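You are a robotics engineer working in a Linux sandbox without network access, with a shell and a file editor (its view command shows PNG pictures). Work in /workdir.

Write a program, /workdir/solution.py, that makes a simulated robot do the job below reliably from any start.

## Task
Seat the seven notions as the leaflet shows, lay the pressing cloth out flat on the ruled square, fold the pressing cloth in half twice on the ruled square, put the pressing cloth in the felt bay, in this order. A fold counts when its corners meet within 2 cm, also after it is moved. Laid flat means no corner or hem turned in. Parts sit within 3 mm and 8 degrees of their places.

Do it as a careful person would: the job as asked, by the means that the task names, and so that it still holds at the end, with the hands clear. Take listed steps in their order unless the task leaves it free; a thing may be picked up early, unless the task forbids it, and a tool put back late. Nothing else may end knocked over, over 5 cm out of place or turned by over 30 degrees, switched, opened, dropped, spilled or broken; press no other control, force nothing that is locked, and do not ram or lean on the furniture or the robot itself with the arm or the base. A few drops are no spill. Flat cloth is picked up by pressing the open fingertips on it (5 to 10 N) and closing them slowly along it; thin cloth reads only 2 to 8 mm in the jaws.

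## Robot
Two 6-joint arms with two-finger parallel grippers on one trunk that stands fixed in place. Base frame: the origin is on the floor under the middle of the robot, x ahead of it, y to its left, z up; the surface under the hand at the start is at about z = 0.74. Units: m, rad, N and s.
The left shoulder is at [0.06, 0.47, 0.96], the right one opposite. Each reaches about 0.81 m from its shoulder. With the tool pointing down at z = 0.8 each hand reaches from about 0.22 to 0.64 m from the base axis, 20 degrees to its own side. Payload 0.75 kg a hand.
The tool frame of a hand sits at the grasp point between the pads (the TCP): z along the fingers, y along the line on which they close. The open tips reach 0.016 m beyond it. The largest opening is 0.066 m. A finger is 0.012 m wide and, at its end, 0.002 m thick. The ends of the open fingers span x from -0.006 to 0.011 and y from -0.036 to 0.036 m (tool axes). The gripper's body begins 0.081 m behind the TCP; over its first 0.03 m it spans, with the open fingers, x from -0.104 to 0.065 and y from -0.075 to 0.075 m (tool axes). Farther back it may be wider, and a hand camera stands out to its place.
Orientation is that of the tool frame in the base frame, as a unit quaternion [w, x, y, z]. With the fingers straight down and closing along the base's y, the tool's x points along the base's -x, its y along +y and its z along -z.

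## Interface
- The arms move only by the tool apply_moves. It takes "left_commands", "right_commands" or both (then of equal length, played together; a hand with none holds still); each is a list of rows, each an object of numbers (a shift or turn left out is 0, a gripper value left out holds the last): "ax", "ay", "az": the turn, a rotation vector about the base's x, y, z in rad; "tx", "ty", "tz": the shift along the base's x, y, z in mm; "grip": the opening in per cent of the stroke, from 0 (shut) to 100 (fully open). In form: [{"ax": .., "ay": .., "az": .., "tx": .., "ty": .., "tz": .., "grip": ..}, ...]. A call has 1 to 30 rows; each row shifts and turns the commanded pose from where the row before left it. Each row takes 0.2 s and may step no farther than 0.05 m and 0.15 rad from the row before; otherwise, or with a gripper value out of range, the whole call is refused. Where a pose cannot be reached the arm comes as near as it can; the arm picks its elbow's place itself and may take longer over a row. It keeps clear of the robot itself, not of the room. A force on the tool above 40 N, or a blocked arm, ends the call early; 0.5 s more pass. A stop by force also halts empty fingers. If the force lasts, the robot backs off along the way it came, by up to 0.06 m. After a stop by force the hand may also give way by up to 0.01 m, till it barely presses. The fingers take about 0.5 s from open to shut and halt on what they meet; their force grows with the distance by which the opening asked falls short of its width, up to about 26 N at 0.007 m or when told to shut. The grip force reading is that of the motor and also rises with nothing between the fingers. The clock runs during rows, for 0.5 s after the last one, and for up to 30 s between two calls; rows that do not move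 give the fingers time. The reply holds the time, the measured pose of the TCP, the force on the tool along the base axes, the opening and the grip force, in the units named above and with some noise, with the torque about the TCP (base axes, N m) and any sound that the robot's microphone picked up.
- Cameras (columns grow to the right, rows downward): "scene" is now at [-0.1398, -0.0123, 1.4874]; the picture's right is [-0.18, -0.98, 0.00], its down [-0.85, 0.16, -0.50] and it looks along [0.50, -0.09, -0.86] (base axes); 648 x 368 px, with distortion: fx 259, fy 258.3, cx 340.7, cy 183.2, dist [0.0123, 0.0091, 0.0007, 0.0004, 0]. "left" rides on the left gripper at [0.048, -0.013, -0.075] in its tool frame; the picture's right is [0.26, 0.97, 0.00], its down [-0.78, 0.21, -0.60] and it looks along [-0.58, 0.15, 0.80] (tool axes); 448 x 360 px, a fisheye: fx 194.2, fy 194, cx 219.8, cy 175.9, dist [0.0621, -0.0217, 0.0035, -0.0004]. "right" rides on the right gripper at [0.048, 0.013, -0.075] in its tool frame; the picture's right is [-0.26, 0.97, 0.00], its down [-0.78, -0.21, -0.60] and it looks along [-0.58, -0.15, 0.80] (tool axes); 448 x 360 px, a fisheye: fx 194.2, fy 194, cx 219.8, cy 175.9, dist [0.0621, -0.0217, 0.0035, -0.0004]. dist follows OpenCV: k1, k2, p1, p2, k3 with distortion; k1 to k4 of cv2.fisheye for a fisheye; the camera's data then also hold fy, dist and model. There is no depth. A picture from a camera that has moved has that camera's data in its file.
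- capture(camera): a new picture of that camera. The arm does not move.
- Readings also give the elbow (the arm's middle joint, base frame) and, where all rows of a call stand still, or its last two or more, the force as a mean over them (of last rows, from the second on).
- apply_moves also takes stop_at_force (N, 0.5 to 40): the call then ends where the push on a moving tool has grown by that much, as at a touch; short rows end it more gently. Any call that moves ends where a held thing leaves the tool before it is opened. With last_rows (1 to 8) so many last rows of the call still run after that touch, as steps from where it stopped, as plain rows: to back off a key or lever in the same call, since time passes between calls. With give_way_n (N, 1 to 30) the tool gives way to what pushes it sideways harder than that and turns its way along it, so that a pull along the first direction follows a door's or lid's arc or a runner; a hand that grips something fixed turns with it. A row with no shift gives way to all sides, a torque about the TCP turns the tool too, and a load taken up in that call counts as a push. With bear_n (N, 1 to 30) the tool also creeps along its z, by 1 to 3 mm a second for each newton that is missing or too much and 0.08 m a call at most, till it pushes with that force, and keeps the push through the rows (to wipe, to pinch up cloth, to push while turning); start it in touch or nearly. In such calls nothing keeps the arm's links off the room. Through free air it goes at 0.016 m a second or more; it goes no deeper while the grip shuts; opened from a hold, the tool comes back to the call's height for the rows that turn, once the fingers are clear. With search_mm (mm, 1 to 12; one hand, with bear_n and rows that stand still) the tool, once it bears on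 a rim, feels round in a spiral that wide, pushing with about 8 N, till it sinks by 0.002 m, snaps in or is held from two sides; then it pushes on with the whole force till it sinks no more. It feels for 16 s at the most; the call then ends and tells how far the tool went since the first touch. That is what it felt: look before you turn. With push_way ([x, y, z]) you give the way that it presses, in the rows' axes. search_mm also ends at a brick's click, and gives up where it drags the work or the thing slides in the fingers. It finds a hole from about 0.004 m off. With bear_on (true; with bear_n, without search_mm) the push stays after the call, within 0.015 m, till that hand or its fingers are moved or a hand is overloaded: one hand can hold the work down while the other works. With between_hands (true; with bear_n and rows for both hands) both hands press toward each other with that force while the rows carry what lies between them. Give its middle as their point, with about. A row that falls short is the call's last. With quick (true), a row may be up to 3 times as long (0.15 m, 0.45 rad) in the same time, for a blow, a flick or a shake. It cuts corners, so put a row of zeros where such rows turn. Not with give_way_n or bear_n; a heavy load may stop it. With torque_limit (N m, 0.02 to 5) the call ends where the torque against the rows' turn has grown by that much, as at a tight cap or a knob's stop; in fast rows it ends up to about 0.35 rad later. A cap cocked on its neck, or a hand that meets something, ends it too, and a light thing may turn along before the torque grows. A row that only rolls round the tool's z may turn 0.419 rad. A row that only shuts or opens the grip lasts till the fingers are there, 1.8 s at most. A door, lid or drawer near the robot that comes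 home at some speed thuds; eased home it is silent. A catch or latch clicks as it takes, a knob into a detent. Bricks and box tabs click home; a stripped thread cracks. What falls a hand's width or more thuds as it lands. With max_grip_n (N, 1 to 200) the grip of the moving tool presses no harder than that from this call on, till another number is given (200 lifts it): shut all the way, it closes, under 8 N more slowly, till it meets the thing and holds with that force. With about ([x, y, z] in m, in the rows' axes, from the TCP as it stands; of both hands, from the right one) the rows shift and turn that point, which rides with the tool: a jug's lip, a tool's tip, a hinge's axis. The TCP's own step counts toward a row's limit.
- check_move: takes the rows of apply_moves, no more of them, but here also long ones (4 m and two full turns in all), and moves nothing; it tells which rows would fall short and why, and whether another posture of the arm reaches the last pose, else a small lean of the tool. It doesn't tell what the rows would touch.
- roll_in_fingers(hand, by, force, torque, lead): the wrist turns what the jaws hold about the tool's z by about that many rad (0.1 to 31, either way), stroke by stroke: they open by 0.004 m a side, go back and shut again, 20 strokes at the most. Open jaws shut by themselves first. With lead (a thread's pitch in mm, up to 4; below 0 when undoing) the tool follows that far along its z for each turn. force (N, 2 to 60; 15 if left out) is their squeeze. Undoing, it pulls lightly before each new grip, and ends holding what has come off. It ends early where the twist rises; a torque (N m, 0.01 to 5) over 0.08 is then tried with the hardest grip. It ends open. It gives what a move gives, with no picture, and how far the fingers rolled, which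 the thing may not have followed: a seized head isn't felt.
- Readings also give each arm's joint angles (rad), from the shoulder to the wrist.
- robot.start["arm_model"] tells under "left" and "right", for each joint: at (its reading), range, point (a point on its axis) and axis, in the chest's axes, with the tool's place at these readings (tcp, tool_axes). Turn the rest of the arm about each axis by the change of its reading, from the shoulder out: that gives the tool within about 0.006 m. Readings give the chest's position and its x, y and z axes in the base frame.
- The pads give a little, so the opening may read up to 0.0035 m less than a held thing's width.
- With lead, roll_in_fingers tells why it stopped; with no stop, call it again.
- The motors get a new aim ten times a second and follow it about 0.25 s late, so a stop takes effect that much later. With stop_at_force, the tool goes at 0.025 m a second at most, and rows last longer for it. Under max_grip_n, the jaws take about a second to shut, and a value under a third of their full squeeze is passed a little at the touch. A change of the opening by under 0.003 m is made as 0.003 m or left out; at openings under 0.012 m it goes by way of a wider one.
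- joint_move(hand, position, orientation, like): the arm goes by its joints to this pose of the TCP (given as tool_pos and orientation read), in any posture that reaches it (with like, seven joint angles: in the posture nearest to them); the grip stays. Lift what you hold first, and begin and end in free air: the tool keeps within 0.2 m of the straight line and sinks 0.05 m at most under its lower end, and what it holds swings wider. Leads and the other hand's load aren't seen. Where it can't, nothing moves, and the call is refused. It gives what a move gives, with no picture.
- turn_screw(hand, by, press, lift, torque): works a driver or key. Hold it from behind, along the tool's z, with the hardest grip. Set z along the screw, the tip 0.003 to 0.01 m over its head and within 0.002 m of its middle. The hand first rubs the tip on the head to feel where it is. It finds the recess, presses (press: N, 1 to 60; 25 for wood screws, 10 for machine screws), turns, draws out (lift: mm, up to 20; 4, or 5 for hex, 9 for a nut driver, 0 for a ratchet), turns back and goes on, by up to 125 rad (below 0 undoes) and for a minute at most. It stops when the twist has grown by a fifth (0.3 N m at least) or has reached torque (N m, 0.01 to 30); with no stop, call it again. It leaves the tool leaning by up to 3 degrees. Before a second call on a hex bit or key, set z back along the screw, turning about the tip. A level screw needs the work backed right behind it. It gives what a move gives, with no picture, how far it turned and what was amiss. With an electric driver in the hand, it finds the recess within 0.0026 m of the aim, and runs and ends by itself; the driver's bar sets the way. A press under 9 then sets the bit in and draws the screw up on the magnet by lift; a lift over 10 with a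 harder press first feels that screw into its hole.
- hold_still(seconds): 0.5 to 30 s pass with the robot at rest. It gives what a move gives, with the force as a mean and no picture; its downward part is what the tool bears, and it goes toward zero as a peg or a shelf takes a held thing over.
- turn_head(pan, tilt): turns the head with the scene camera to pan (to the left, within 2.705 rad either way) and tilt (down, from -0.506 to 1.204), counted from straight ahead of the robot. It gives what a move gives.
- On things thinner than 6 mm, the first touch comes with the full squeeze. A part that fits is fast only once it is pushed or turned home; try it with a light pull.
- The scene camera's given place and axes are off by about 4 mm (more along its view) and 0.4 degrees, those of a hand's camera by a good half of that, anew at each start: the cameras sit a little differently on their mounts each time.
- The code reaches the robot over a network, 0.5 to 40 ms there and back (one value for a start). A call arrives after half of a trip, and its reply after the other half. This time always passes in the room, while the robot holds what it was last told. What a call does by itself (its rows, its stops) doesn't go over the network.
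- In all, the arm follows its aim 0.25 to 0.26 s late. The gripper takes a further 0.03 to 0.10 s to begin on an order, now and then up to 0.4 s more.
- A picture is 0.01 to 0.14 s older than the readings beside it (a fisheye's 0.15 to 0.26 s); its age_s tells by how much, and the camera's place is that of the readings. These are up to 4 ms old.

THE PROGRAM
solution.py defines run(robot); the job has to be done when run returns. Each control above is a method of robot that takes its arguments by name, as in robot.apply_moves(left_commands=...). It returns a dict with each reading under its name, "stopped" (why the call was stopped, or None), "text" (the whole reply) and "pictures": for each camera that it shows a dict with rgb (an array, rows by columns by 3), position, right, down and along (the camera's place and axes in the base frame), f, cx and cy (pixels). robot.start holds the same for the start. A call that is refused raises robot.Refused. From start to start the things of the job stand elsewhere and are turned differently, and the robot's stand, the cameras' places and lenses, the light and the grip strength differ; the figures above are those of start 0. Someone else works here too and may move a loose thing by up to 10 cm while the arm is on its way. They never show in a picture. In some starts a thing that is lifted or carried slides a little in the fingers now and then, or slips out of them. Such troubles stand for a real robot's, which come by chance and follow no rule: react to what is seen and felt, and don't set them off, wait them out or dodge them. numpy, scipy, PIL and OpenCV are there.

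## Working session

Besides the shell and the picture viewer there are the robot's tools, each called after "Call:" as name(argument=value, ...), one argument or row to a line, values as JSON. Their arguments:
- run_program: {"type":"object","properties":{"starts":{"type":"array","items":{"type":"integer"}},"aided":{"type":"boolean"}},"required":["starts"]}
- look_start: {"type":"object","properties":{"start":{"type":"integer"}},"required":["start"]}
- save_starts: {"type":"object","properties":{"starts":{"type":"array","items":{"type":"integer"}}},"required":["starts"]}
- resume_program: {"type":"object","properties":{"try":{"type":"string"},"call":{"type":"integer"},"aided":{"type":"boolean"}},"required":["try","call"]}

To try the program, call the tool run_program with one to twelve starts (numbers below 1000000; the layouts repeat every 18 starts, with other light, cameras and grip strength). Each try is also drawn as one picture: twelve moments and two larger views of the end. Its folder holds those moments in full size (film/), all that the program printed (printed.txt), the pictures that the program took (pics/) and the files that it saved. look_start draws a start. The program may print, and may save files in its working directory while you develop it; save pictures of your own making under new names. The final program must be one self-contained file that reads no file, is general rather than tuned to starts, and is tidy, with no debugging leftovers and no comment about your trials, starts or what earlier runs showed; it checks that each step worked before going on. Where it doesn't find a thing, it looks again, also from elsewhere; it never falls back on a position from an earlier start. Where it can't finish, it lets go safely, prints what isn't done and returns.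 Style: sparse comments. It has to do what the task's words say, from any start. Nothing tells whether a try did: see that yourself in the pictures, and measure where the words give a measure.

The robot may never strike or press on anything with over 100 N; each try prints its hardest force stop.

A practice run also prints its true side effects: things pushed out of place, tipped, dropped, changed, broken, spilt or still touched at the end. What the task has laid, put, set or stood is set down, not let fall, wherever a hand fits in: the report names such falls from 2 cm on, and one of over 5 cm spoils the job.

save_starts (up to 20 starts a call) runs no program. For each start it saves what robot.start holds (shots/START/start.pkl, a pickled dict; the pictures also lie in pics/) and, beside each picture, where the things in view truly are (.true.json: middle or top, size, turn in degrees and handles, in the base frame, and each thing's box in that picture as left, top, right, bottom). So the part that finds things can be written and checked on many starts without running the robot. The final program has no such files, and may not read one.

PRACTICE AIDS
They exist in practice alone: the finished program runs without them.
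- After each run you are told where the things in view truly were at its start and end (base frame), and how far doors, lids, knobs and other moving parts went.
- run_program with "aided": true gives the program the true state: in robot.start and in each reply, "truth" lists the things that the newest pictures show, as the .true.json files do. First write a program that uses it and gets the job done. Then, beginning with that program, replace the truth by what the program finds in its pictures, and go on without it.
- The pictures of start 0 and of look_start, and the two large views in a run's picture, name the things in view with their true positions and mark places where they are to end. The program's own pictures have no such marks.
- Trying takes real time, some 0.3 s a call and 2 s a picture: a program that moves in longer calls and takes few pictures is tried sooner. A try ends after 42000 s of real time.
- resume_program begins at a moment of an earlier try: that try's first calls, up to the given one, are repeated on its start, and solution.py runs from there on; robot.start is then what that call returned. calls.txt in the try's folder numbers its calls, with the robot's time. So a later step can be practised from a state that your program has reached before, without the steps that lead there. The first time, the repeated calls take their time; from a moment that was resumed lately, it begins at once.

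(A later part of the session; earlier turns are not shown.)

```bash
cd /workdir; cat src/f_notions.py
```

```text
OVERHEAD = 0.835
PITCHES = (0, -0.15, 0.15, -0.3, 0.3, -0.45, 0.45, -0.6)
# Places and yaws from the middle of the ruled square.
LOOKOUTS = {"left": [(-0.07, 0.32, 0.2, -0.2), (-0.07, 0.44, 0.2, -0.2), (0.02, 0.27, 0.2, -0.3), (-0.12, 0.44, 0.16, -1.5),
                     (-0.12, 0.32, 0.16, -1.3), (-0.08, 0.17, 0.2, -0.6), (0.04, 0.24, 0.16, -0.3), (-0.12, 0.26, 0.16, 0.9),
                     (0.0, 0.46, 0.17, 0.0), (-0.16, 0.36, 0.2, -0.4), (-0.1, 0.5, 0.2, -1.2), (-0.15, 0.28, 0.19, -0.8)],
            "right": [(-0.08, -0.3, 0.19, 0.0), (-0.1, -0.25, 0.2, -0.5), (-0.08, -0.38, 0.2, 0.5), (-0.02, -0.3, 0.24, 0.0),
                      (-0.12, -0.2, 0.17, 1.4), (-0.08, -0.1, 0.2, 0.3), (-0.08, 0.03, 0.2, 0.6), (0.03, -0.08, 0.2, 0.4)]}


def tray_solids(tray, notions):
    """The tray's walls and the things that stand on its board."""
    x, y = BAY_SIZE / 2
    walls = [([-x - 0.007, -y - 0.007], [-x, y + 0.007]), ([x, -y - 0.007], [x + 0.007, y + 0.007]),
             ([-x, -y - 0.007], [x, -y]), ([-x, y], [x, y + 0.007])]
    solids = [Solid(tray, BAY + np.r_[low, -BOARD], BAY + np.r_[high, 0.028]) for low, high in walls]
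    for notion in notions:
        empty = (notion.radius + 0.005 if notion.ringed else 0.006, notion.entry)
        solids.append(post(tray(notion.seat), *((notion.radius + 0.003, notion.height) if notion.seated else empty)))
    return solids


def loose(notions):
    return [notion for notion in notions if not notion.seated and notion.pose is not None]


def obstacles(rig, notions, but):
    others = [notion for notion in notions if notion is not but]
    return surroundings(rig) + [notion.solid() for notion in loose(others)] + tray_solids(rig.tray, others)


def clear_look(rig, arm):
    view = look_on_mat(rig, arm)
    view.clear = in_clear(view)
    return view


def rise_to(arm, z):
    return arm.pose.shifted(UP * max(0, z - tip_of(arm)[2]))


def lookouts(rig, arm, near=None):
    """Takes the hand to its lookouts one by one, those first that are near a given place."""
    rig.make_way(arm)
    poses = [arm.over(rig.mat([x, y, z]), yaw) for x, y, z, yaw in LOOKOUTS[arm.name]]
    for pose in poses if near is None else sorted(poses, key=lambda pose: length((pose.p - near)[:2])):
        rig.go(arm, [rise_to(arm, OVERHEAD), pose], within=0.02)
        yield


def floor_plan(rig):
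    """Where loose notions may stand."""
    plan = Plan((0.18, rig.mat.p[0] + 0.2), rig.mat.p[1] + np.array([-0.52, 0.62]), 0.0015, TABLE + 0.003)
    plan.points[(np.abs(rig.tray.local(plan.points)[..., :2]) < [0.18, 0.125]).all(-1), 2] = rig.tray.p[2]
    plan.points[(np.abs(rig.mat.local(plan.points)[..., :2]) < [0.18, 0.17]).all(-1) & (plan.points[..., 2] < TABLE + BOARD), 2] = TABLE
    return plan


def identify(notions, views, plan):
    """Places those notions anew that were not known or whose old place these views show; False if some are missing."""
    sought = [notion for notion in notions if not notion.seated and (notion.pose is None or any(map(notion.in_sight, views)))]
    taken = [notion for notion in notions if notion not in sought]

    def place(notion, colour, least):
        poses = [pose for rating, pose in sightings(notion, views, plan, 10 + 8 * len(views))
                 if rating * 0.5 ** sum(length(pose.p - p) < 0.015 for p in notion.missed_at) > least
                 and all(length((pose.p - other.pose.p)[:2]) > 0.8 * (other.radius + notion.radius) for other in taken)
                 and (not notion.thread or thread_colour(views, pose.p) == colour)]
        notion.pose = poses[0] if poses else None
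        taken.extend([notion] * bool(poses))

    for notion in sorted(sought, key=lambda notion: -notion.radius):
        place(notion, notion.thread, 0.21 if len(views) < 8 else 0.12)
    reels = [notion for notion in sought if notion.thread and notion.pose is None]
    if len(reels) == 1 and len(views) > 4:
        place(reels[0], None, 0.35)
    return len(taken) == len(notions)


def find_notions(rig, notions, near=None):
    """Looks from more and more places while loose notions are missing."""
    views, plan = [], floor_plan(rig)
    for arm in rig.arms[::-1 if near is not None and near[1] < rig.mat.p[1] + 0.18 else 1]:
        rig.let_go([arm], OPENING, 1)
        for _ in lookouts(rig, arm, near):
            views.append(clear_look(rig, arm))
            if len(views) >= 2 + (near is None) and identify(notions, views, plan):
                return


def spot(notion, view, within=0.02):
    """The notion's pose if the view shows it standing about where it was."""
    x, y, z = notion.pose.p
    plan = Plan((x - 0.04 - within, x + 0.04 + within), (y - 0.04 - within, y + 0.04 + within), 0.001, z)
    for _, pose in sightings(notion, [view], plan, 3):
        if length(pose.p - notion.pose.p) < within:
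            return pose
    fits = [notion.fit(view, view.clear, notion.pose.shifted(UP * z), [0.003, 0.003, 0.002, 0, 0, 0], [8, 5, 3, 2]) for z in (0, -0.005, 0.005)]
    return next((fit.pose for fit in fits if fit.shown > 0.7 and fit.share > 0.65), None)


def holding(hold, foot, yaw):
    """The hand's pose that stands what it holds at this place."""
    return Pose(foot, turn(UP * yaw)) * hold.inverse()


def ways(arm, hold, foot, width, solids):
    """The yaws at which the hand fits in at this place, each after its cost, the easiest first."""
    options = []
    for swing in np.radians(np.arange(-150, 151, 10)):
        pose = holding(hold, foot, arm.outward(foot) + swing)
        room = clearance(pose, width, solids) if arm.reaches(pose) else 0
        if room > 0:
            options.append((0.1 * swing ** 2 + 3 * max(0, 1 - room / 0.012) ** 2, arm.outward(foot) + swing))
    return sorted(options)


def plan_pick(arm, notion, goal, solids, twist=None):
    """The easiest hold and yaw for taking the notion so that it can be stood at the goal, turned by the twist."""
    options, depth = [], notion.waist - notion.tips
    for pitch in PITCHES:
        R = tool_axes(0.0, [pitch, 0])
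        hold = Pose(UP * notion.waist - R @ [max(0, 0.0018 - 0.15 * depth), 0, TIP - depth / np.cos(pitch)], R).inverse()
        puts = ways(arm, hold, goal, 2 * notion.radius + 0.01, solids)
        takes = ways(arm, hold, notion.pose.p, 2 * notion.radius + 0.014, solids) if puts else []
        options += [(a + b + 3 * abs(pitch), hold, take) for (a, take), (b, put) in itertools.product(takes, puts)
                    if twist is None or abs(wrap(put - take - twist)) < 0.09]
        if any(cost < 0.3 + 3 * abs(pitch) for cost, _, _ in options):
            break
    return min(options, key=lambda option: option[0])[1:] if options else None


def holds(arm, notion):
    return 1.45 * notion.radius - 0.002 < arm.width < 2 * notion.radius + 0.003


def check_hold(arm, notion, view):
    """Measures how the notion sits between the fingers; False if it is not there."""
    if not holds(arm, notion):
        return False
    hand, clear = view.pose * view.mount.inverse(), np.ones_like(view.clear)
    fit = notion.fit(view, clear, hand * notion.hold, [0.002, 0.0005, 0.002, 0.002, notion.height / 2, 0], [5, 3, 2, 2])
    if fit.share < 0.7:
        fits = [notion.fit(view, clear, hand * notion.hold * Pose([x, 0, z], turn([0, tilt, 0])), [0.004, 0.0005, 0.004, 0.002, 0.1, 0], [8, 5, 3, 2])
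                for x, z, tilt in lattice([-0.004, 0, 0.004], [0.005, 0, -0.005, -0.01], [-0.2, 0, 0.2])]
        fits = [other for other in fits if abs((hand.local(other.pose(UP * notion.waist)) - notion.hold(UP * notion.waist))[0]) < 0.007]
        fit = max([fit] + fits, key=lambda other: other.share + 0.18 * (other is fit))
    if fit.share > 0.5:
        notion.hold = hand.inverse() * fit.pose
    notion.pose = hand * notion.hold
    return True


def approach(rig, arm, notion, choose):
    """Takes the open hand to just over the notion while looking at it; gives the hold and yaw, or None."""
    height, last = OVERHEAD - notion.pose.p[2], None
    for _ in range(6):
        way = choose()
        if way is None:
            return None
        goal = holding(way[0], notion.pose.p, way[1])
        near = last is not None and length(last.p - goal.p) < 0.005 and length(last.twist_to(goal)[3:]) < 0.2
        if near and height < notion.height + 0.011:
            return way
        if near:
            height = notion.height + 0.01
            rig.go(arm, goal.shifted(UP * (height - notion.tips)), 0.015, min(2 * notion.radius + 0.022, OPENING), 0.002)
        else:
            height = OVERHEAD - notion.pose.p[2]
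            rig.go(arm, [rise_to(arm, OVERHEAD), goal.shifted(UP * (height - notion.tips))], width=OPENING, within=0.006)
        view, last = clear_look(rig, arm), goal
        seen = spot(notion, view)
        if seen is None:
            notion.missed_at.append(notion.pose.p)
            return None
        notion.pose = Pose(at_height(seen.p, notion.pose.p[2]), seen.R)
        if notion.cue is yellow and notion.tab is None:
            notion.tab = tab_bearing(view, seen)
    return None


def pick_up(rig, arm, notion, choose):
    rig.make_way(arm)
    way = approach(rig, arm, notion, choose)
    if way is None:
        return False
    hold, yaw = way
    pose, opening = holding(hold, notion.pose.p, yaw), min(2 * notion.radius + 0.014, OPENING)
    if rig.move({arm: [pose.shifted(UP * (notion.height - notion.tips + 0.006)), pose]}, 0.007, {arm: opening}):
        rig.settle({arm: pose}, 0.0018, 3)
        rig.grip({arm: 2 * notion.radius - 0.003}, 4)
        rig.grip({arm: 0.0}, 2)
        notion.hold = arm.pose.inverse() * Pose(notion.pose.p, turn(UP * yaw))
        notion.hold.p[1] = 0
        notion.tab = None if notion.tab is None else notion.tab - yaw
        rig.move({arm: arm.pose.shifted(UP * 0.015)}, 0.008)
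        if check_hold(arm, notion, clear_look(rig, arm)):
            return True
    rig.let_go([arm], opening)
    return False


def carry(rig, arm, notion, goal, solids):
    """Takes the held notion to above the goal, no higher than what lies between asks for."""
    points = np.concatenate([hand_points(arm.width), notion.hold(notion.points)])
    for level in np.arange(max((goal * notion.hold).p[2], TABLE + 0.022), 0.84, 0.01):
        route = [pose.shifted(UP * max(0, level - (pose * notion.hold).p[2])) for pose in (arm.pose, goal)]
        if all(solid.gap(arm.between(*route, t)(points)) > 0.02 for t in np.linspace(0, 1, 25) for solid in solids if solid is not PLATFORM):
            break
    return rig.go(arm, route, 0.022, within=0.004) and holds(arm, notion)


def release(rig, arm, notion):
    rig.grip({arm: arm.width + 0.003}, 3)
    rig.let_go([arm], 2 * notion.radius + 0.009, 2)
    rig.move({arm: [arm.pose.shifted(UP * (notion.height - notion.tips + 0.004)), rise_to(arm, OVERHEAD)]}, 0.012)


def relay_place(rig, solids):
    """A free crossing of the ruling that both hands reach."""
    aim = np.array([max(0.31, rig.mat.p[0] - 0.15), min(0.0, rig.mat.p[1] + 0.15), TABLE])
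    return min(rig.mat(lattice(*np.outer(MAT, np.arange(-3, 4) / 8), [0])),
               key=lambda p: length(p - aim) + 5 * max(0, 0.06 - min(solid.gap(p[None] + UP * 0.01) for solid in solids)))


def stand_at_relay(rig, arm, notion, solids):
    place = relay_place(rig, solids)
    for _ in range(3):
        options = ways(arm, notion.hold, place, arm.width + 0.012, solids)
        yaw = options[0][1] if options else arm.outward(place)
        if not (carry(rig, arm, notion, holding(notion.hold, place + UP * 0.01, yaw), solids) and check_hold(arm, notion, clear_look(rig, arm))):
            return False
        if notion.pose.R[2, 2] > 0.97:
            break
    rig.go(arm, holding(notion.hold, place + UP * 0.006, yaw), 0.01, within=0.003)
    rig.move({arm: holding(notion.hold, place - UP * 0.0005, yaw)}, 0.003)
    release(rig, arm, notion)
    notion.pose = Pose(place, np.eye(3))
    return True


def hand_over(rig, arm, notion, notions):
    """Stands the notion on the ruled square, where the right hand takes it best."""
    solids = obstacles(rig, notions, notion)
    return (pick_up(rig, arm, notion, lambda: plan_pick(arm, notion, relay_place(rig, solids), solids))
            and stand_at_relay(rig, arm, notion, solids))


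def look_at_tray(rig, notions, held=None):
    """The view of the right camera with the tray's pose in it, which also checks what the hand holds."""
    view = clear_look(rig, rig.right)
    if held and not check_hold(rig.right, held, view):
        return view, None
    hidden = [held.pose(held.points)] if held else []
    hidden += [notion.pose(notion.points) for notion in notions if notion.seated]
    tray = see_tray(view, rig.tray, hidden)
    if tray is not None:
        rig.tray = flat_pose(0, 0, bearing(tray.R[:, 0]), TABLE + BOARD)
        rig.tray.p[:2] = (tray([-0.12, 0, 0]) - rig.tray([-0.12, 0, 0]))[:2]
        for notion in notions:
            if notion.seated:
                notion.pose = rig.tray * Pose(notion.seat, np.eye(3))
    return view, tray


def find_tray(rig, notions):
    if rig.right.width < 0.002:
        rig.let_go([rig.right], OPENING, 1)
    if not any(look_at_tray(rig, notions)[1] for _ in lookouts(rig, rig.right)):
        raise Failed("the fitting tray was not found")


def off_seat(rig, notion, notions):
    """Where the held notion's foot is from its seat and how much it tilts, with the seat's place; None if unseen."""
    tray = look_at_tray(rig, notions, notion)[1]
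    if tray is None:
        return None
    seat = tray(notion.seat)
    return notion.pose.p - seat, length(np.cross(notion.pose.R[:, 2], tray.R[:, 2])), seat


def line_up(rig, notion, notions, yaw, aim):
    """Brings the held notion to this offset from its seat and gives the seat's place; None if that is not near."""
    for _ in range(4):
        seen = off_seat(rig, notion, notions)
        if seen is None or length((seen[0] - aim)[:2]) > 0.015:
            return None
        off, tilt, seat = seen
        if length((off - aim)[:2]) < 0.002 and abs((off - aim)[2]) < 0.004 and tilt < 0.05:
            break
        rig.go(rig.right, holding(notion.hold, seat + aim, yaw), 0.008, within=0.0012)
    return seat


def insert(rig, notion, notions, yaw):
    """Lowers the notion onto its seat; where it catches on the way in, it is tried a little to the other side."""
    arm, axis, aside = rig.right, notion.hold.R[:, 2], np.zeros(3)
    for _ in range(6):
        seat = line_up(rig, notion, notions, yaw, aside + UP * (notion.entry + 0.007))
        if seat is None:
            return False
        rig.move({arm: [holding(notion.hold, seat + aside + UP * (notion.entry + z), yaw) for z in (0.003, -0.005)]}, 0.0025)
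        seen = off_seat(rig, notion, notions)
        if seen is None:
            return False
        off, tilt, seat = seen
        if off[2] < notion.entry - 0.0025 and length(off[:2]) < 0.0035 and tilt < (0.17 if notion.ringed else 0.09):
            tips = (tip_of(arm) - notion.pose.p)[2]
            low = max(0.0015, notion.ringed * (notion.entry + 0.002 - tips))
            if off[2] > low + 0.001:
                rig.move({arm: arm.pose.shifted(UP * (low - off[2]))}, 0.004)
            return True
        rig.move({arm: arm.pose.shifted(UP * (notion.entry + 0.007 - off[2]))}, 0.005)
        if length(notion.hold.R[:, 2] - axis) > 0.25:
            break
        aside = 0.7 * aside - 0.0012 * unit(at_height(off, 0))
    return False


def sits_home(rig, notion, notions):
    notion.seated, notion.pose = True, rig.tray * Pose(notion.seat, np.eye(3))
    view, tray = look_at_tray(rig, notions)
    home = (tray or rig.tray) * Pose(notion.seat, np.eye(3))
    fit = notion.fit(view, view.clear, home, [0.002, 0.002, 0.0003, 0.02, 0.02, 0], [5, 3, 2, 2], notion.ringed * (notion.entry + 0.003) - 0.001)
    off = home.local(fit.pose(UP * notion.height / 2)) - UP * notion.height / 2
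    tilt = length(np.cross(fit.pose.R[:, 2], home.R[:, 2]))
    notion.seated = fit.share > 0.4 and length(off[:2]) < 0.0045 and off[2] < 0.006 and tilt < 0.14
    return notion.seated


def plan_seating(rig, notion, solids):
    """The tape measure's tab is to face the tray's front, as on the leaflet."""
    twist = None if notion.tab is None else bearing(-rig.tray.R[:, 0]) - notion.tab
    return plan_pick(rig.right, notion, rig.tray(notion.seat), solids, twist)


def seat_notion(rig, notion, notions):
    arm, solids = rig.right, obstacles(rig, notions, notion)
    if not pick_up(rig, arm, notion, lambda: plan_seating(rig, notion, solids)):
        return False
    for _ in range(3):
        seat, solids = rig.tray(notion.seat), obstacles(rig, notions, notion)
        options = ways(arm, notion.hold, seat, arm.width + 0.009, solids)
        if not options:
            return False
        yaw = options[0][1]
        if notion.tab is not None:
            wanted = bearing(-rig.tray.R[:, 0]) - notion.tab
            yaw = wanted if any(abs(wrap(wanted - option[1])) < 0.18 for option in options) else yaw
        above = holding(notion.hold, seat + UP * (notion.entry + 0.008), yaw)
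        if not carry(rig, arm, notion, above, solids + [Solid(rig.tray, [-0.18, -0.125, -BOARD], [0.18, 0.125, 0.03])]):
            return False
        if insert(rig, notion, notions, yaw):
            release(rig, arm, notion)
            return sits_home(rig, notion, notions)
        if not holds(arm, notion) or length(rig.tray(notion.seat) - seat) < 0.01:
            return False
    return False


def seat_notions(rig):
    notions = the_notions()
    find_tray(rig, notions)
    for notion in notions:
        near, relayed = None, False
        for _ in range(10):
            if notion.pose is None:
                find_notions(rig, notions, near)
            if notion.pose is None:
                break
            notion.tab = None
            arm = rig.right if length(rig.right.lean_to_reach(notion.pose.p + UP * 0.03)) == 0 else rig.left
            if relayed or (arm is rig.right and notion.cue is not yellow and plan_seating(rig, notion, obstacles(rig, notions, notion))):
                arm, relayed = rig.right, False
                if seat_notion(rig, notion, notions):
                    break
            else:
                relayed = hand_over(rig, arm, notion, notions)
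            if not relayed and notion.hold is not None and holds(arm, notion):
                relayed = stand_at_relay(rig, arm, notion, obstacles(rig, notions, notion))
            if not relayed:
                near, notion.pose = arm.pose.p, None
            if arm is rig.right and not relayed:
                find_tray(rig, notions)
        if not notion.seated:
            raise Failed(f"the {notion.name} could not be seated")
    return notions


def make_room(rig, notions):
    """Notes where the two trays stand, and moves the cloth's place aside if one is on the ruled square."""
    left = pink_tray_edge(survey(rig).view, rig.mat)
    right = rig.mat.local(rig.tray(lattice([-0.18, 0.18], [0.125], [0])))[:, 1].max()
    rig.fixtures = tray_solids(rig.tray, notions) + [Solid(rig.mat, [-0.22, left, 0], [0.05, left + 0.26, 0.013])]
    rig.free, middle = (right + 0.01, left - 0.008), (left + right) / 2
    rig.cloth_y = np.clip(np.clip(0, min(right + 0.18, middle), max(left - 0.175, middle)), -0.02, 0.035)
```

```bash
cd /workdir; cat lg.sh; ls runs/224_start180 | head; ls runs | wc -l; for r in runs/21[0-9]_* runs/22[0-4]_*; do f=$(ls $r/*log*.txt $r/log* 2>/dev/null | head -1); [ -n "$f" ] && s=$(grep -hE "^[0-9]+ (arch|pull|F2)" $f | cut -d' ' -f2- | tr '\n' '|') && [ -n "$s" ] && echo "$(basename $r): $s"; done | cut -c1-300
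```

```text
#!/bin/bash
# lg.sh RUN START FROM-REGEX LINES
awk "/$3/{p=1} p" /workdir/runs/$1_start$2/log.txt | grep -v "not (\|release_cloth\|put_down" | head -${4:-40} | sed 's/, /,/g; s/  */ /g; s/the force on the tool changed.*/force/; s/array//; s/== call//' | cut -c1-${5:-170}
calls.txt
film
film.png
log.pkl
log.txt
pics
printed.txt
solution.py
424
```

```bash
cd /workdir; cat x.sh; cat devhook.py; cat common.py
```

```text
#!/bin/bash
cd /workdir; cat common.py $1 > e.py; python3 build.py e.py $2
import pickle, traceback, time
np.set_printoptions(precision=4,suppress=True,linewidth=170)
LOG=[]; RIG=None
_init=Rig.__init__
def _spy_init(s,r):
    global RIG
    _init(s,r); RIG=s
Rig.__init__=_spy_init
class Spy:
    def __init__(s,r): s.r=r; s.start=r.start; s.Refused=r.Refused; s.n=0; s.truth={}; s.note(r.start); s.clock=0
    def note(s,rep):
        for t in rep.get('truth',None) or []: s.truth[t['name']]=t
    def __getattr__(s,k):
        f=getattr(s.r,k)
        def g(**kw):
            rep=f(**kw); s.n+=1; s.note(rep); s.clock=rep.get('clock',s.clock)
            if k!='check_move' and (rep['stopped'] or 'out of reach' in rep['text']):
                print('   [call',s.n,'stop]',rep['stopped'],[l[:150] for l in rep['text'].split('\n') if 'out of reach' in l])
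            if 'sound' in rep['text'] or 'heard' in rep['text']: print('   [call',s.n,']',[l[:150] for l in rep['text'].split('\n') if 'sound' in l or 'heard' in l])
            return rep
        return g
def keep(tag,view,**extra):
    v=copy.copy(view); d=dict(tag=tag,scale=0.85,mat=None if RIG is None or RIG.mat is None else (RIG.mat.p,RIG.mat.R),call=SPY.n,jpg=cv2.imencode('.png',np.clip(v.rgb*0.85,0,255).round().astype(np.uint8))[1].tobytes(),p=v.pose.p,R=v.pose.R,focal=v.focal,centre=v.centre,dist=v.dist,fisheye=v.fisheye,truth=copy.deepcopy(SPY.truth),**extra)
    if hasattr(v,'mount'): d['mount']=(v.mount.p,v.mount.R); d['opening']=v.opening
    LOG.append(d)
def state(rig):
    return dict(more={k:np.array(getattr(rig,k),float).tolist() for k in ('folded_side','top_checks','bottom_corner') if getattr(rig,k) is not None},clock=SPY.clock,room=(float(rig.cloth_y),tuple(map(float,rig.free))),tray=rig.tray and (rig.tray.p.tolist(),rig.tray.R.tolist()),mat=(rig.mat.p.tolist(),rig.mat.R.tolist()),fix=(rig.scene_fix.p.tolist(),rig.scene_fix.R.tolist()),gains={k:v.tolist() for k,v in rig.gains.items()},arms=[(a.errors.tolist(),a.doubt.tolist(),a.mount_error.tolist()) for a in rig.arms])
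def restore(rig,s):
    rig.mat=Pose(*s['mat']); rig.scene_fix=Pose(*s['fix']); rig.gains.update({k:np.array(v) for k,v in s.get('gains',{}).items()})
    for a,(e,d,m) in zip(rig.arms,s['arms']): a.errors=np.array(e); a.doubt=np.array(d); a.mount_error=np.array(m); a.pose=a.true(a.q)
    global NOTIONS
    NOTIONS=[]
    if s.get('tray'):
        rig.tray=Pose(*s['tray']); NOTIONS=the_notions()
        for n in NOTIONS: n.seated=True; n.pose=rig.tray*Pose(n.seat,np.eye(3))
        for k,x in s.get('more',{}).items(): setattr(rig,k,np.array(x))
        if 'room' in s: rig.cloth_y,rig.free=s['room']; rig.fixtures=tray_solids(rig.tray,NOTIONS)+[Solid(rig.mat,[-0.22,rig.free[1]+0.008,0],[0.05,0.5,0.013])]
        else: make_room(rig,NOTIONS)
STATES={}
def mark(rig,tag):
    STATES[SPY.n]=state(rig); print('== call',SPY.n,'t',SPY.clock,tag)
BRIEF=[]
def devrun(robot,body):
    global SPY
    import io, contextlib
    SPY=Spy(robot); out=io.StringIO()
    with contextlib.redirect_stdout(out):
        try: body(SPY)
        except Failed as e: print(traceback.format_exc()[-1500:]); BRIEF.append('FAILED '+str(e))
        except Exception: print(traceback.format_exc()[-2500:]); BRIEF.append(traceback.format_exc()[-700:])
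    pickle.dump((LOG,STATES),open('log.pkl','wb')); open('log.txt','w').write(out.getvalue())
    print('\n'.join(BRIEF) if BRIEF else out.getvalue())
BRIEF2=[]
import sys
_scene=Rig.scene; _lom=look_on_mat
def _tag(): 
    f=sys._getframe(2)
    f=f.f_back if f.f_code.co_name=='close_map' else f
    return f.f_code.co_name+'<'+f.f_back.f_code.co_name
def _s(rig):
    v=_scene(rig); keep('scene '+_tag(),v); return v
Rig.scene=_s
def look_on_mat(rig,arm):
    v=_lom(rig,arm); keep(arm.name[0].upper()+' '+_tag(),v,sure=v.sure); return v
def DEV(tag,cams=''):
    keep(tag,_scene(RIG)); t=SPY.truth.get('pressing cloth')
    for a in RIG.arms:
        if a.name[0] in cams: keep(a.name[0].upper()+' '+tag,RIG.look(a))
    if t: print(SPY.n,tag,(1e3*(np.array(t['own_corners'])-SPY.truth['ruled square']['top'])).round().astype(int).tolist(),t['lies_open'],t['top_z'],[a.width for a in RIG.arms])
def resume(robot):
    rig=Rig(robot); k=min(STATES_AT,key=lambda c:abs(c-robot.start['clock'])); restore(rig,STATES_AT[k]); print('state at',k,robot.start['clock']); BRIEF2.append(f"dt {robot.start['clock']-k:.1f}"); _scene(rig)
    return rig,rig.left,rig.right
def begin(robot):
    rig=Rig(robot); L,R=rig.arms
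    rig.park(L,R); calibrate_scene(rig); calibrate_arm(rig,R); rig.park(R); calibrate_arm(rig,L); mark(rig,'calibrated')
    return rig,L,R
real_run=run
def run(robot): devrun(robot,body)
_pinch=pinch; PICS=False
def pinch(rig,poses,*a,**k):
    r=_pinch(rig,poses,*a,**k)
    for arm,pose in poses.items():
        y,l=yaw_and_lean(pose.R)
        print(SPY.n,'pinch',arm.name,(1e3*rig.mat.local(pose([0,0,TIP]))).round(),'yaw',round(np.degrees(y)),'lean',round(np.degrees(length(l))),'drift',(1e3*(arm.pose.p-pose.p)).round(),'w',arm.width,r)
        if PICS: keep(arm.name[0].upper()+' pinched',rig.look(arm))
    return r
def tip_pose(arm,p,yaw=None,margin=0.0):
    lean=arm.lean_to_reach(p+UP*TIP,REACH-margin)
    R=tool_axes(arm.outward(p) if yaw is None else yaw,lean)
    return Pose(p-R@[0.001,0,TIP]+UP*0.005*np.sin(length(lean)),R)
def put(rig,arm,pose,load,width=0.0):
    rig.move({arm:[arm.pose.shifted(UP*np.clip(0.82-arm.pose.p[2],0,1)),pose.shifted(UP*0.06),pose.shifted(UP*0.025)]},0.03,{arm:width})
    rig.settle({arm:pose.shifted(UP*0.025)},0.002,3)
    rig.play({arm:[pose.shifted(UP*z) for z in (0.018,0.01,0.004,0.001,0,0)]},loads=np.array([0,0,0,0,0.5,1])*load)
def closeup(rig,arm,p,tag):
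    pose=arm.over(at_height(p,0.82)-0.02*heading(arm.outward(p)))
    rig.go(arm,[arm.pose.shifted(UP*np.clip(0.82-arm.pose.p[2],0,1)),pose],width=OPENING,within=0.01); v=look_on_mat(rig,arm); LOG[-1]['tag']=tag; LOG[-1]['spot']=p
    t=SPY.truth['pressing cloth']; C=(1e3*(np.array(t['own_corners'])-SPY.truth['ruled square']['top'])).round().astype(int)
    print(SPY.n,tag,C[np.argmin(length(C-1e3*rig.mat.local(p)))].tolist(),t['lies_open'])
def wipe(rig,arm,a,b,load,width=0.0,yaw=None):
    put(rig,arm,tip_pose(arm,a,yaw),load,width)
    n=int(length(b-a)/0.006)
    ok=rig.play({arm:[tip_pose(arm,p,yaw) for p in np.linspace(a,b,n)]},loads=load)
    rig.move({arm:arm.pose.shifted(UP*0.05)},0.02)
def flick(rig,arm,a,out,yaw,load=4):
    put(rig,arm,tip_pose(arm,a,yaw),load,0.014)
    w=np.linspace(0.014,0.066,12)
    rig.play({arm:[tip_pose(arm,a+out*(x-0.014)/2,yaw) for x in w]},{arm:w},loads=load)
    rig.move({arm:arm.pose.shifted(UP*0.05)},0.02)
def own(rig,i=None):
    C=np.array(SPY.truth['pressing cloth']['own_corners'])-SPY.truth['ruled square']['top']+rig.mat.p
    return C if i is None else C[i]
def sides(rig):
    C=own(rig); return (1e3*length((C-np.roll(C,-1,0))[:,:2])).round().tolist()
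WATCH=set()
def watch(name,cams=''):
    f=globals()[name]
    def g(*a,**k):
        r=f(*a,**k); DEV('mid '+name,cams)
        print('      tips',[(1e3*RIG.mat.local(tip_of(x))).round().astype(int).tolist() for x in RIG.arms]); return r
    globals()[name]=g
def loud_tips():
    def t(s,c,w):
        r=_tip(s,c,w)
        if s.view.fisheye: print('   tip',None if r is None else (1e3*s.mat.local(r)[:2]).round().tolist(),s.view.sure)
        return r
    ClothMap.tip=t
def gaps(rig):
    C=own(rig); print('gaps',{f'{i}{j}':(round(1e3*length((C[i]-C[j])[:2])),round(1e3*length(C[i]-C[j]))) for i,j in itertools.combinations(range(4),2) if length(C[i]-C[j])<0.12})
def mm(p): return (1e3*RIG.mat.local(p)).round().astype(int).tolist()
def loud_loads():
    f=Rig.play
    def g(s,paths,grips=None,loads=0.0,**k):
        r=f(s,paths,grips,loads,**k)
        if np.any(loads):
            print('   load',[(a.name[0],mm(P[0]([0,0,TIP])),mm(P[-1]([0,0,TIP])),(1e3*(tip_of(a)-P[-1]([0,0,TIP]))).round(1).tolist(),a.force.tolist()) for a,P in paths.items()])
        return r
    Rig.play=g
def watchm(cls,name,cams=''):
    f=getattr(cls,name)
    def g(*a,**k):
        r=f(*a,**k); DEV('mid '+name,cams)
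        print('      tips',[mm(tip_of(x)) for x in RIG.arms],r); return r
    setattr(cls,name,g)
_sq=ClothMap.square_corner
def loud_square():
    def t(s,*a):
        r=_sq(s,*a)
        if s.view.fisheye: print('   square',mm(a[0].p)[:2],None if r is None else (mm(r.p)[:2],mm(r.tip)[:2]),s.view.sure)
        return r
    ClothMap.square_corner=t
def loud_crease(rig,c,tag):
    print('  ',tag,[mm(p)[:2] for p in c.ends.values()],[(int(np.degrees(yaw_and_lean(p.R)[0])),int(np.degrees(length(yaw_and_lean(p.R)[1])))) for p in c.poses.values()])
    hover(rig,c.poses); [look_on_mat(rig,a) for a in rig.arms]
    c.take(); DEV('shut'); c.hang(); DEV('hanging'); keep('held',rig.look(rig.right)); c.lay(); rig.park(*rig.arms); DEV('laid'); gaps(rig); mark(rig,tag)
def brief(tag):
    v=_scene(RIG); keep(tag,v); C=(1e3*(np.array(SPY.truth['pressing cloth']['own_corners'])-SPY.truth['ruled square']['top'])).round().astype(int)
    print(SPY.n,tag,C.tolist(),'top z',round(1e3*(SPY.truth['pressing cloth']['top_z']-TABLE)),[round(1e3*a.width,1) for a in RIG.arms])
def side_look(rig,p,tag='held side'):
    R=rig.right; Rr=tool_axes(np.pi/2,[0,0.55]); pose=Pose(at_height(p,TABLE+0.02)-[0,0.03,0]-Rr@[0,0,TIP],Rr)
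    rig.go(R,[R.pose.shifted(UP*np.clip(0.84-R.pose.p[2],0,1)),pose.shifted(UP*0.06),pose],width=OPENING,within=0.01); keep(tag,rig.look(R))
def tell(tag,sort=False):
    T=(1e3*RIG.mat.local(own(RIG))).round().astype(int); g=[int(length(a-b)) for a,b in itertools.combinations(T,2) if length(a-b)<110]
    BRIEF.append(f"{SPY.n} {tag} {str(T.tolist()).replace(' ','')} top {round(1e3*(SPY.truth['pressing cloth']['top_z']-TABLE))} w {[round(1e3*a.width,1) for a in RIG.arms]} gap {g if len(g)<3 else max(g)}")
def reset_strip(rig,home,ahead):
    L,R=rig.arms; left=np.cross(UP,ahead)
    for _ in range(2):
        T=own(rig); far,near=T[:2],T[2:]
        if far[0]@ahead<near[0]@ahead: far,near=near,far
        if min(length(T[0]-T[3]),length(T[1]-T[2]))>0.294: return
        f=far[np.argmin(far@ahead)]; n=near[np.argmax(near@ahead)]
        paths={}
        for arm,p,s in ((R,f,1),(L,n,-1)):
            off=-s*0.025*ahead+0.03*left
            paths[arm]=[fingertip(arm,at_height(q,TABLE)) for q in np.linspace(p+off,home+s*0.156*ahead+off,10)]
        hover(rig,{a:p[0] for a,p in paths.items()},0.0); draw_along(rig,paths)
```

```bash
cd /workdir; for r in runs/21[0-9]_* runs/22[0-4]_*; do s=$(grep -hE "^[0-9]+ (arch|pull|F2)" $r/log.txt 2>/dev/null| cut -d' ' -f2- | tr '\n' '|'); [ -n "$s" ] && echo "$(basename $r): $s"; done | cut -c1-300; diff bak_src_224/h_fold.py src/h_fold.py | head -80; cat build.py
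```

```text
214_start66: arch -2,0,-1|pull -8,7,-33 t-16,-11 w1.4|arch 1,4,0|pull -10,5,-7 t-10,-15 w1.9|F2 1:-7,4,-4 3:1,4,0 2:7,9,-2 G15|
215_start148: arch 0,-9,1|pull -12,10,-11 t-6,-17 w2.2|arch 4,-5,-14|pull -6,17,-23 t-15,-25 w2.0|arch 13,-4,-8|pull 4,9,-27 t-26,-15 w2.2|F2 1:1,2,0 3:10,-6,0 2:-3,-6,18 G22|
215_start149: arch -4,0,0|pull -4,2,-2 t1,-27 w2.0|arch 0,1,0|pull -4,2,-5 t-12,-25 w2.0|arch 0,3,0|pull -5,5,-6 t-11,-22 w2.2|F2 1:-6,5,-1 3:-4,-11,-1 2:0,-4,6 G16|
215_start152: arch -1,2,-1|pull -1,0,-7 t-15,-21 w1.9|arch 2,1,-1|pull -2,6,-9 t-11,-19 w2.0|arch 5,3,0|pull -2,3,-10 t-15,-19 w1.9|F2 1:-3,3,-9 3:-2,-11,0 2:-6,-4,0 G17|
215_start153: arch 2,1,0|pull 0,5,-8 t-12,-9 w1.6|arch 1,4,-1|pull -2,5,-6 t-7,-18 w2.0|arch 5,2,0|pull -8,19,-16 t-11,-19 w2.4|F2 1:2,6,-4 3:-2,-7,3 2:-3,6,18 G23|
215_start154: arch 3,0,0|pull 13,7,-6 t-2,-23 w2.1|arch 9,-1,3|pull 5,3,-3 t-5,-18 w2.3|arch -3,2,-2|pull 6,12,-12 t-13,-22 w1.8|F2 1:0,5,0 3:6,-5,0 2:0,8,7 G16|
215_start155: arch 3,0,1|pull 2,3,-3 t-19,-25 w2.0|arch -2,-3,-1|pull -6,15,-13 t-11,-19 w2.4|arch 6,0,0|pull -2,5,-5 t-4,-22 w2.0|F2 1:-1,7,-6 3:1,-12,7 2:-6,-9,11 G24|
215_start156: arch -4,2,0|pull -4,6,-30 t-20,1 w1.8|arch -1,3,0|pull -1,4,-30 t-18,-9 w1.5|arch -1,3,0|pull -1,3,0 t-28,-12 w0.0|arch 0,3,0|pull -3,5,-3 t-22,-4 w1.5|arch -1,3,-1|pull -5,3,-2 t-25,-17 w2.0|F2 1:-6,5,0 3:5,2,0 2:8,4,0 G14|
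215_start158: arch -15,1,-2|pull -3,-9,-36 t-7,-13 w1.6|arch 2,-4,0|pull -1,19,-18 t-12,-19 w1.6|arch 2,-7,0|pull 5,8,0 t-22,-15 w1.9|arch -2,2,0|pull -3,3,-39 t-16,-19 w1.6|arch 2,-3,0|pull -4,18,-15 t-7,-23 w2.2|F2 1:3,3,-7 3:-2,-6,6 2:-1,14,2 G20|
215_start160: arch -3,4,-1|pull -10,-7,-31 t-8,-11 w1.2|arch -2,2,-1|pull -5,3,-4 t-10,-24 w2.1|arch 0,2,-1|pull -3,3,-3 t-16,-20 w1.8|F2 1:-4,8,-5 3:5,-4,2 2:8,2,2 G17|
215_start161: arch 0,0,-1|pull -4,0,-5 t-10,-22 w2.0|arch 5,-6,0|pull -9,15,-16 t-7,-22 w2.3|arch -14,-3,2|pull -6,10,-8 t0,-19 w1.7|F2 1:-4,4,-7 3:-16,5,4 2:-3,19,-2 G20|
216_start66: arch 9,6,7|pull 0,5,-6 t-29,-13 w1.9|F2 1:-7,4,-4 3:6,4,0 2:7,9,-1 G15|
217_start162: arch 0,0,-1|pull 10,3,-2 t-27,-29 w2.1|arch 12,-3,1|pull 10,-1,-4 t-21,-23 w2.1|arch 1,2,3|
217_start163: arch -1,1,0|pull 5,-6,-9 t-26,-18 w2.0|F2 1:3,2,-1 3:5,-7,2 2:-2,-6,4 G11|
217_start165: arch -1,0,-2|pull 10,3,-22 t-36,-22 w1.8|F2 1:-4,1,-5 3:11,4,1 2:9,24,3 G28|
217_start166: arch -19,3,0|pull 0,6,-28 t-32,-20 w1.4|arch 1,6,0|pull -7,0,-40 t-28,-20 w1.4|arch -21,2,-4|pull -10,1,-30 t-22,-16 w1.4|arch 2,-1,0|pull -17,1,-39 t-16,-17 w1.4|arch -21,1,0|pull -11,0,-6 t-9,-24 w2.2|F2 1:0,2,-6 3:-22,-12,-2 2:-5,-4,8 G26|
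217_start167: arch 4,0,-1|pull 11,0,-6 t-14,-23 w2.1|F2 1:-2,3,0 3:-14,-11,0 2:-23,-10,3 G25|
217_start168: arch -15,1,-3|pull 0,-33,-1 t-24,9 w0.0|arch 5,-19,0|pull 1,-8,-1 t-18,-6 w0.0|arch 1,-5,-3|pull 11,-2,-31 t-32,-19 w1.6|arch 2,-3,-1|pull 13,7,3 t-31,-18 w2.0|F2 1:2,10,0 3:4,5,13 2:-10,1,5 G17|
217_start169: arch 2,-2,1|pull -1,4,-18 t-34,-7 w1.4|arch 0,2,-2|pull 8,2,1 t-23,-27 w2.0|F2 1:-10,4,-1 3:-7,-9,8 2:-14,-10,5 G18|
217_start170: arch 2,-1,0|pull -2,0,-3 t-17,-21 w1.9|F2 1:3,1,-4 3:-2,-13,0 2:-1,-12,0 G15|
217_start176: arch 7,4,2|pull 0,15,-21 t-25,-27 w2.2|arch 9,1,-1|pull -3,-2,-48 t-31,-22 w1.6|arch 4,1,-4|pull -3,3,-39 t-28,-22 w1.6|arch 1,4,-2|pull 10,13,-5 t-20,-24 w2.2|F2 1:-8,4,0 3:2,5,9 2:-6,16,7 G18|
217_start177: arch 2,-1,0|pull 12,2,-3 t-22,-17 w2.3|F2 1:1,12,-8 3:-4,-2,0 2:-9,-2,0 G19|
224_start180: arch 1,1,-1|pull -2,1,-9 t-19,-19 w1.8|arch 5,-2,0|pull 1,3,-4 t-16,-11 w2.1|F2 1:-1,-1,-7 3:4,3,-1 2:4,10,3 G16|arch 4,-13,-21|pull -3,-2,-10 t-18,-18 w1.8|arch 8,-7,-16|pull 5,-8,-13 t-27,-10 w2.1|F2 1:-3,6,-1 3:12,6,-2 2:11,5,9 G17|
224_start181: arch 10,2,-3|pull -2,6,-36 t-16,-22 w1.3|arch -1,7,-4|pull -5,7,-6 t-14,-23 w2.1|F2 1:-2,7,0 3:-2,-7,1 2:-3,1,3 G14|
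224_start183: arch 2,-1,0|pull 0,0,-9 t-26,-13 w2.1|F2 1:0,3,-4 3:18,7,-3 2:18,9,-2 G20|
224_start184: arch 1,-2,0|pull 0,1,-3 t-18,-15 w2.0|F2 1:-4,5,0 3:9,0,0 2:10,6,0 G14|
224_start185: arch 4,-2,-5|pull 3,-6,-46 t-26,-8 w1.7|arch 7,-1,-3|pull 5,7,-25 t-24,-14 w1.9|F2 1:0,5,0 3:12,3,0 2:7,20,5 G22|
224_start187: arch 0,-4,-1|pull -5,-3,-4 t-16,-16 w2.3|arch 1,-3,0|pull -1,-3,-5 t-18,-16 w1.8|F2 1:0,5,0 3:3,-2,4 2:0,-2,6 G9|
224_start188: arch -2,0,-1|pull -5,3,-4 t-4,-18 w2.6|arch 4,-1,2|pull 3,10,-12 t-21,-20 w1.8|F2 1:-5,2,-7 3:-3,2,0 2:-2,23,-4 G23|
224_start189: arch 13,-1,3|pull 1,24,-18 t-16,-24 w2.1|F2 1:6,3,-3 3:10,-1,-1 2:5,16,13 G23|arch 1,-3,-17|pull -1,-1,-5 t1,-30 w1.8|arch 7,-7,-14|pull 1,-3,-4 t-10,-26 w2.1|F2 1:3,-2,1 3:12,-17,0 2:16,-19,9 G26|
224_start190: arch -2,-1,-1|pull 3,4,-5 t-26,-22 w2.0|F2 1:1,5,0 3:6,-1,2 2:6,6,2 G9|
213,214c213,214
<         leeway = 0.00016 + 0.00005 * min(rig.spoilt_grips, 4)
<         return 0.0016 < rig.left.width < 0.012 and abs(rig.gauge(rig.right) - 0.00199) < leeway
---
>         leeway = 0.00025 if rig.spoilt_grips < 3 else 0.00035
>         return 0.0016 < rig.left.width < 0.012 and abs(rig.right.width - 0.002) < leeway
229c229
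<                 for arm, depth, flap in zip(rig.arms, (0.016, 0.02), (self.FROM_END - 0.002, self.flap(after.view)))}
---
>                 for arm, (depth, flap) in zip(rig.arms, ((0.016, self.FROM_END - 0.002), self.flap(after.view)))}
232c232
<         """How far the end of the strip stands out from the right hand's fingers."""
---
>         """How far the side and the end of the strip will stand out from the right hand's fingertips."""
236,237c236,238
<         in_sight = ((x < 0.004) & (np.abs(y + 0.01) < 0.01)).sum() * cloth.plan.cell ** 2 / 0.02
<         return 0.0075 + 0.62 * min(in_sight, 0.04)
---
>         end = min(((x < 0.004) & (np.abs(y + 0.01) < 0.01)).sum() * cloth.plan.cell ** 2 / 0.02, 0.04)
>         side = -np.percentile(np.append(y[(x < 0.004) & (np.abs(y + 0.02) < 0.03)], -0.02), 2)
>         return np.clip(0.0167 + 0.8 * side - 0.68 * end, 0.014, 0.027), 0.0105 + 0.62 * end
260c261,262
<         rig.settle({arm: path[-1] for arm, path in paths.items()}, 0.002, 2)
---
>         if not rig.settle({arm: path[-1] for arm, path in paths.items()}, 0.002, 2):
>             rig.settle({rig.right: paths[rig.right][-1]}, 0.003, 2)
import sys, glob, pickle
src="\n\n".join(open(f).read() for f in sorted(glob.glob('/workdir/src/*.py')))
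if len(sys.argv)>1:
    src+="\n\n"+open('/workdir/devhook.py').read()+"\n\n"
    if len(sys.argv)>2:
        A=[pickle.load(open(f,'rb'))[1] for r in sys.argv[2].split(',') for f in glob.glob(f'/workdir/runs/{r}*/log.pkl')]
        src+="STATE="+repr(A[0][max(A[0])])+"\nSTATES_AT="+repr({s['clock']:s for S in A for s in S.values() if 'clock' in s})+"\n"
    src+=open(sys.argv[1]).read()
open('/workdir/solution.py','w').write(src)
compile(src,'solution','exec')
```

```bash
cd /workdir; cp solution.py solution_227.py; grep -h "== call.*turn" runs/224_start18[0-9]/log.txt runs/224_start19[01]/log.txt /dev/null | head -20; grep -l "turn" runs/224_*/log.txt | tr '\n' ' '; cat e70.py tr.py > e78.py; ./p.sh e78.py 209_start148 'Q=dict(go="print(rig.mat.p)")'; python3 - <<'E'
import glob,pickle
for f in sorted(glob.glob('/workdir/runs/224_*/log.pkl')+glob.glob('/workdir/runs/217_*/log.pkl')):
    S=pickle.load(open(f,'rb'))[1]
    if S:
        s=S[max(S)]; import re
        t=[l.split()[2] for l in open(f[:-3]+'txt') if l.startswith('== call') and l.strip().endswith('turn')]
        print(f.split('/')[3],[round(x,3) for x in s['mat'][0]],round(s['room'][0],3),t[:3])
E
```

```text
== call 182 t 353.3 turn
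== call 446 t 842.8 turn
== call 153 t 299.6 turn
== call 181 t 351.4 turn
== call 193 t 376.5 turn
== call 161 t 315.2 turn
== call 155 t 295.1 turn
== call 158 t 305.7 turn
== call 168 t 318.8 turn
== call 180 t 343.9 turn
== call 186 t 366.4 turn
== call 416 t 812.4 turn
== call 179 t 349.5 turn
runs/224_start180/log.txt runs/224_start181/log.txt runs/224_start183/log.txt runs/224_start184/log.txt runs/224_start185/log.txt runs/224_start187/log.txt runs/224_start188/log.txt runs/224_start189/log.txt runs/224_start190/log.txt 217_start162 [0.406, -0.08, 0.74] 0.0 ['158', '217']
217_start163 [0.407, -0.119, 0.74] 0.0 ['216']
217_start164 [0.45, -0.134, 0.74] 0.0 []
217_start165 [0.403, -0.179, 0.74] 0.0 ['181', '193']
217_start166 [0.451, -0.125, 0.74] 0.0 ['169', '229', '287']
217_start167 [0.399, -0.076, 0.74] -0.005 ['227']
217_start168 [0.406, -0.079, 0.74] 0.0 ['156', '305', '317']
217_start169 [0.397, -0.081, 0.74] 0.0 ['154']
217_start170 [0.399, -0.174, 0.74] 0.0 ['162', '174']
217_start171 [0.405, -0.123, 0.74] 0.0 []
217_start176 [0.411, -0.172, 0.74] 0.0 ['164', '176', '235']
217_start177 [0.398, -0.176, 0.74] 0.0 ['157', '169']
224_start180 [0.399, -0.077, 0.74] 0.0 ['182', '446']
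224_start181 [0.405, -0.13, 0.74] 0.0 ['153']
224_start183 [0.418, -0.182, 0.74] 0.0 ['181', '193']
224_start184 [0.453, -0.124, 0.74] 0.0 ['161']
224_start185 [0.403, -0.081, 0.74] -0.004 ['155']
224_start186 [0.403, -0.087, 0.74] 0.0 []
224_start187 [0.396, -0.082, 0.74] 0.0 ['158']
224_start188 [0.398, -0.179, 0.74] 0.0 ['168', '180']
224_start189 [0.409, -0.133, 0.74] 0.0 ['186', '416']
224_start190 [0.401, -0.116, 0.74] 0.0 ['179']
224_start191 [0.505, -0.078, 0.74] 0.0 []
```

Call:
resume_program(
  try="209_start148",
  call=247,
  aided=true,
)

```text
start 148: the program ran to its end; ended at 471 s after 1 calls; force stops 0; side effects: none; picture: runs/228_start148/film.png
truly, at the start (base frame, m): blue cotton reel middle [0.434, 0.161, 0.764], turned 82.0 degrees; red cotton reel middle [0.382, 0.104, 0.764], turned 111.0 degrees; black cotton reel middle [0.446, 0.226, 0.764], turned 150.0 degrees; tailors thimble middle [0.295, 0.111, 0.755], turned 57.0 degrees; round tape measure middle [0.352, 0.318, 0.755], turned 94.0 degrees; little pincushion middle [0.322, 0.226, 0.763], turned 37.0 degrees; chalk pen middle [0.349, 0.177, 0.776], turned -177.0 degrees; pressing cloth middle [0.57, 0.291, 0.756], its own corners [[0.523, 0.396, 0.741], [0.51, 0.25, 0.74], [0.628, 0.237, 0.741], [0.639, 0.386, 0.741]], 30% lying open; ruled square top [0.45, -0.13, 0.74], turned -90.0 degrees; felt bay top [0.525, -0.465, 0.748], turned -90.0 degrees; pink notions tray middle [0.375, 0.215, 0.746], turned -90.0 degrees
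truly, at the end (base frame, m): blue cotton reel middle [0.434, 0.161, 0.764], turned 82.0 degrees; red cotton reel middle [0.382, 0.104, 0.764], turned 111.0 degrees; black cotton reel middle [0.446, 0.226, 0.764], turned 150.0 degrees; tailors thimble middle [0.295, 0.111, 0.755], turned 57.0 degrees; round tape measure middle [0.352, 0.318, 0.755], turned 94.0 degrees; little pincushion middle [0.322, 0.226, 0.763], turned 37.0 degrees; chalk pen middle [0.349, 0.177, 0.776], turned -177.0 degrees; pressing cloth middle [0.426, -0.095, 0.744], its own corners [[0.489, -0.017, 0.741], [0.487, -0.017, 0.741], [0.478, -0.02, 0.744], [0.487, -0.012, 0.742]], 27% lying open; ruled square top [0.45, -0.13, 0.74], turned -90.0 degrees; felt bay top [0.525, -0.465, 0.748], turned -90.0 degrees; wooden fitting tray middle [0.46, -0.465, 0.758], turned -90.0 degrees; pink notions tray middle [0.375, 0.215, 0.746], turned -90.0 degrees
```

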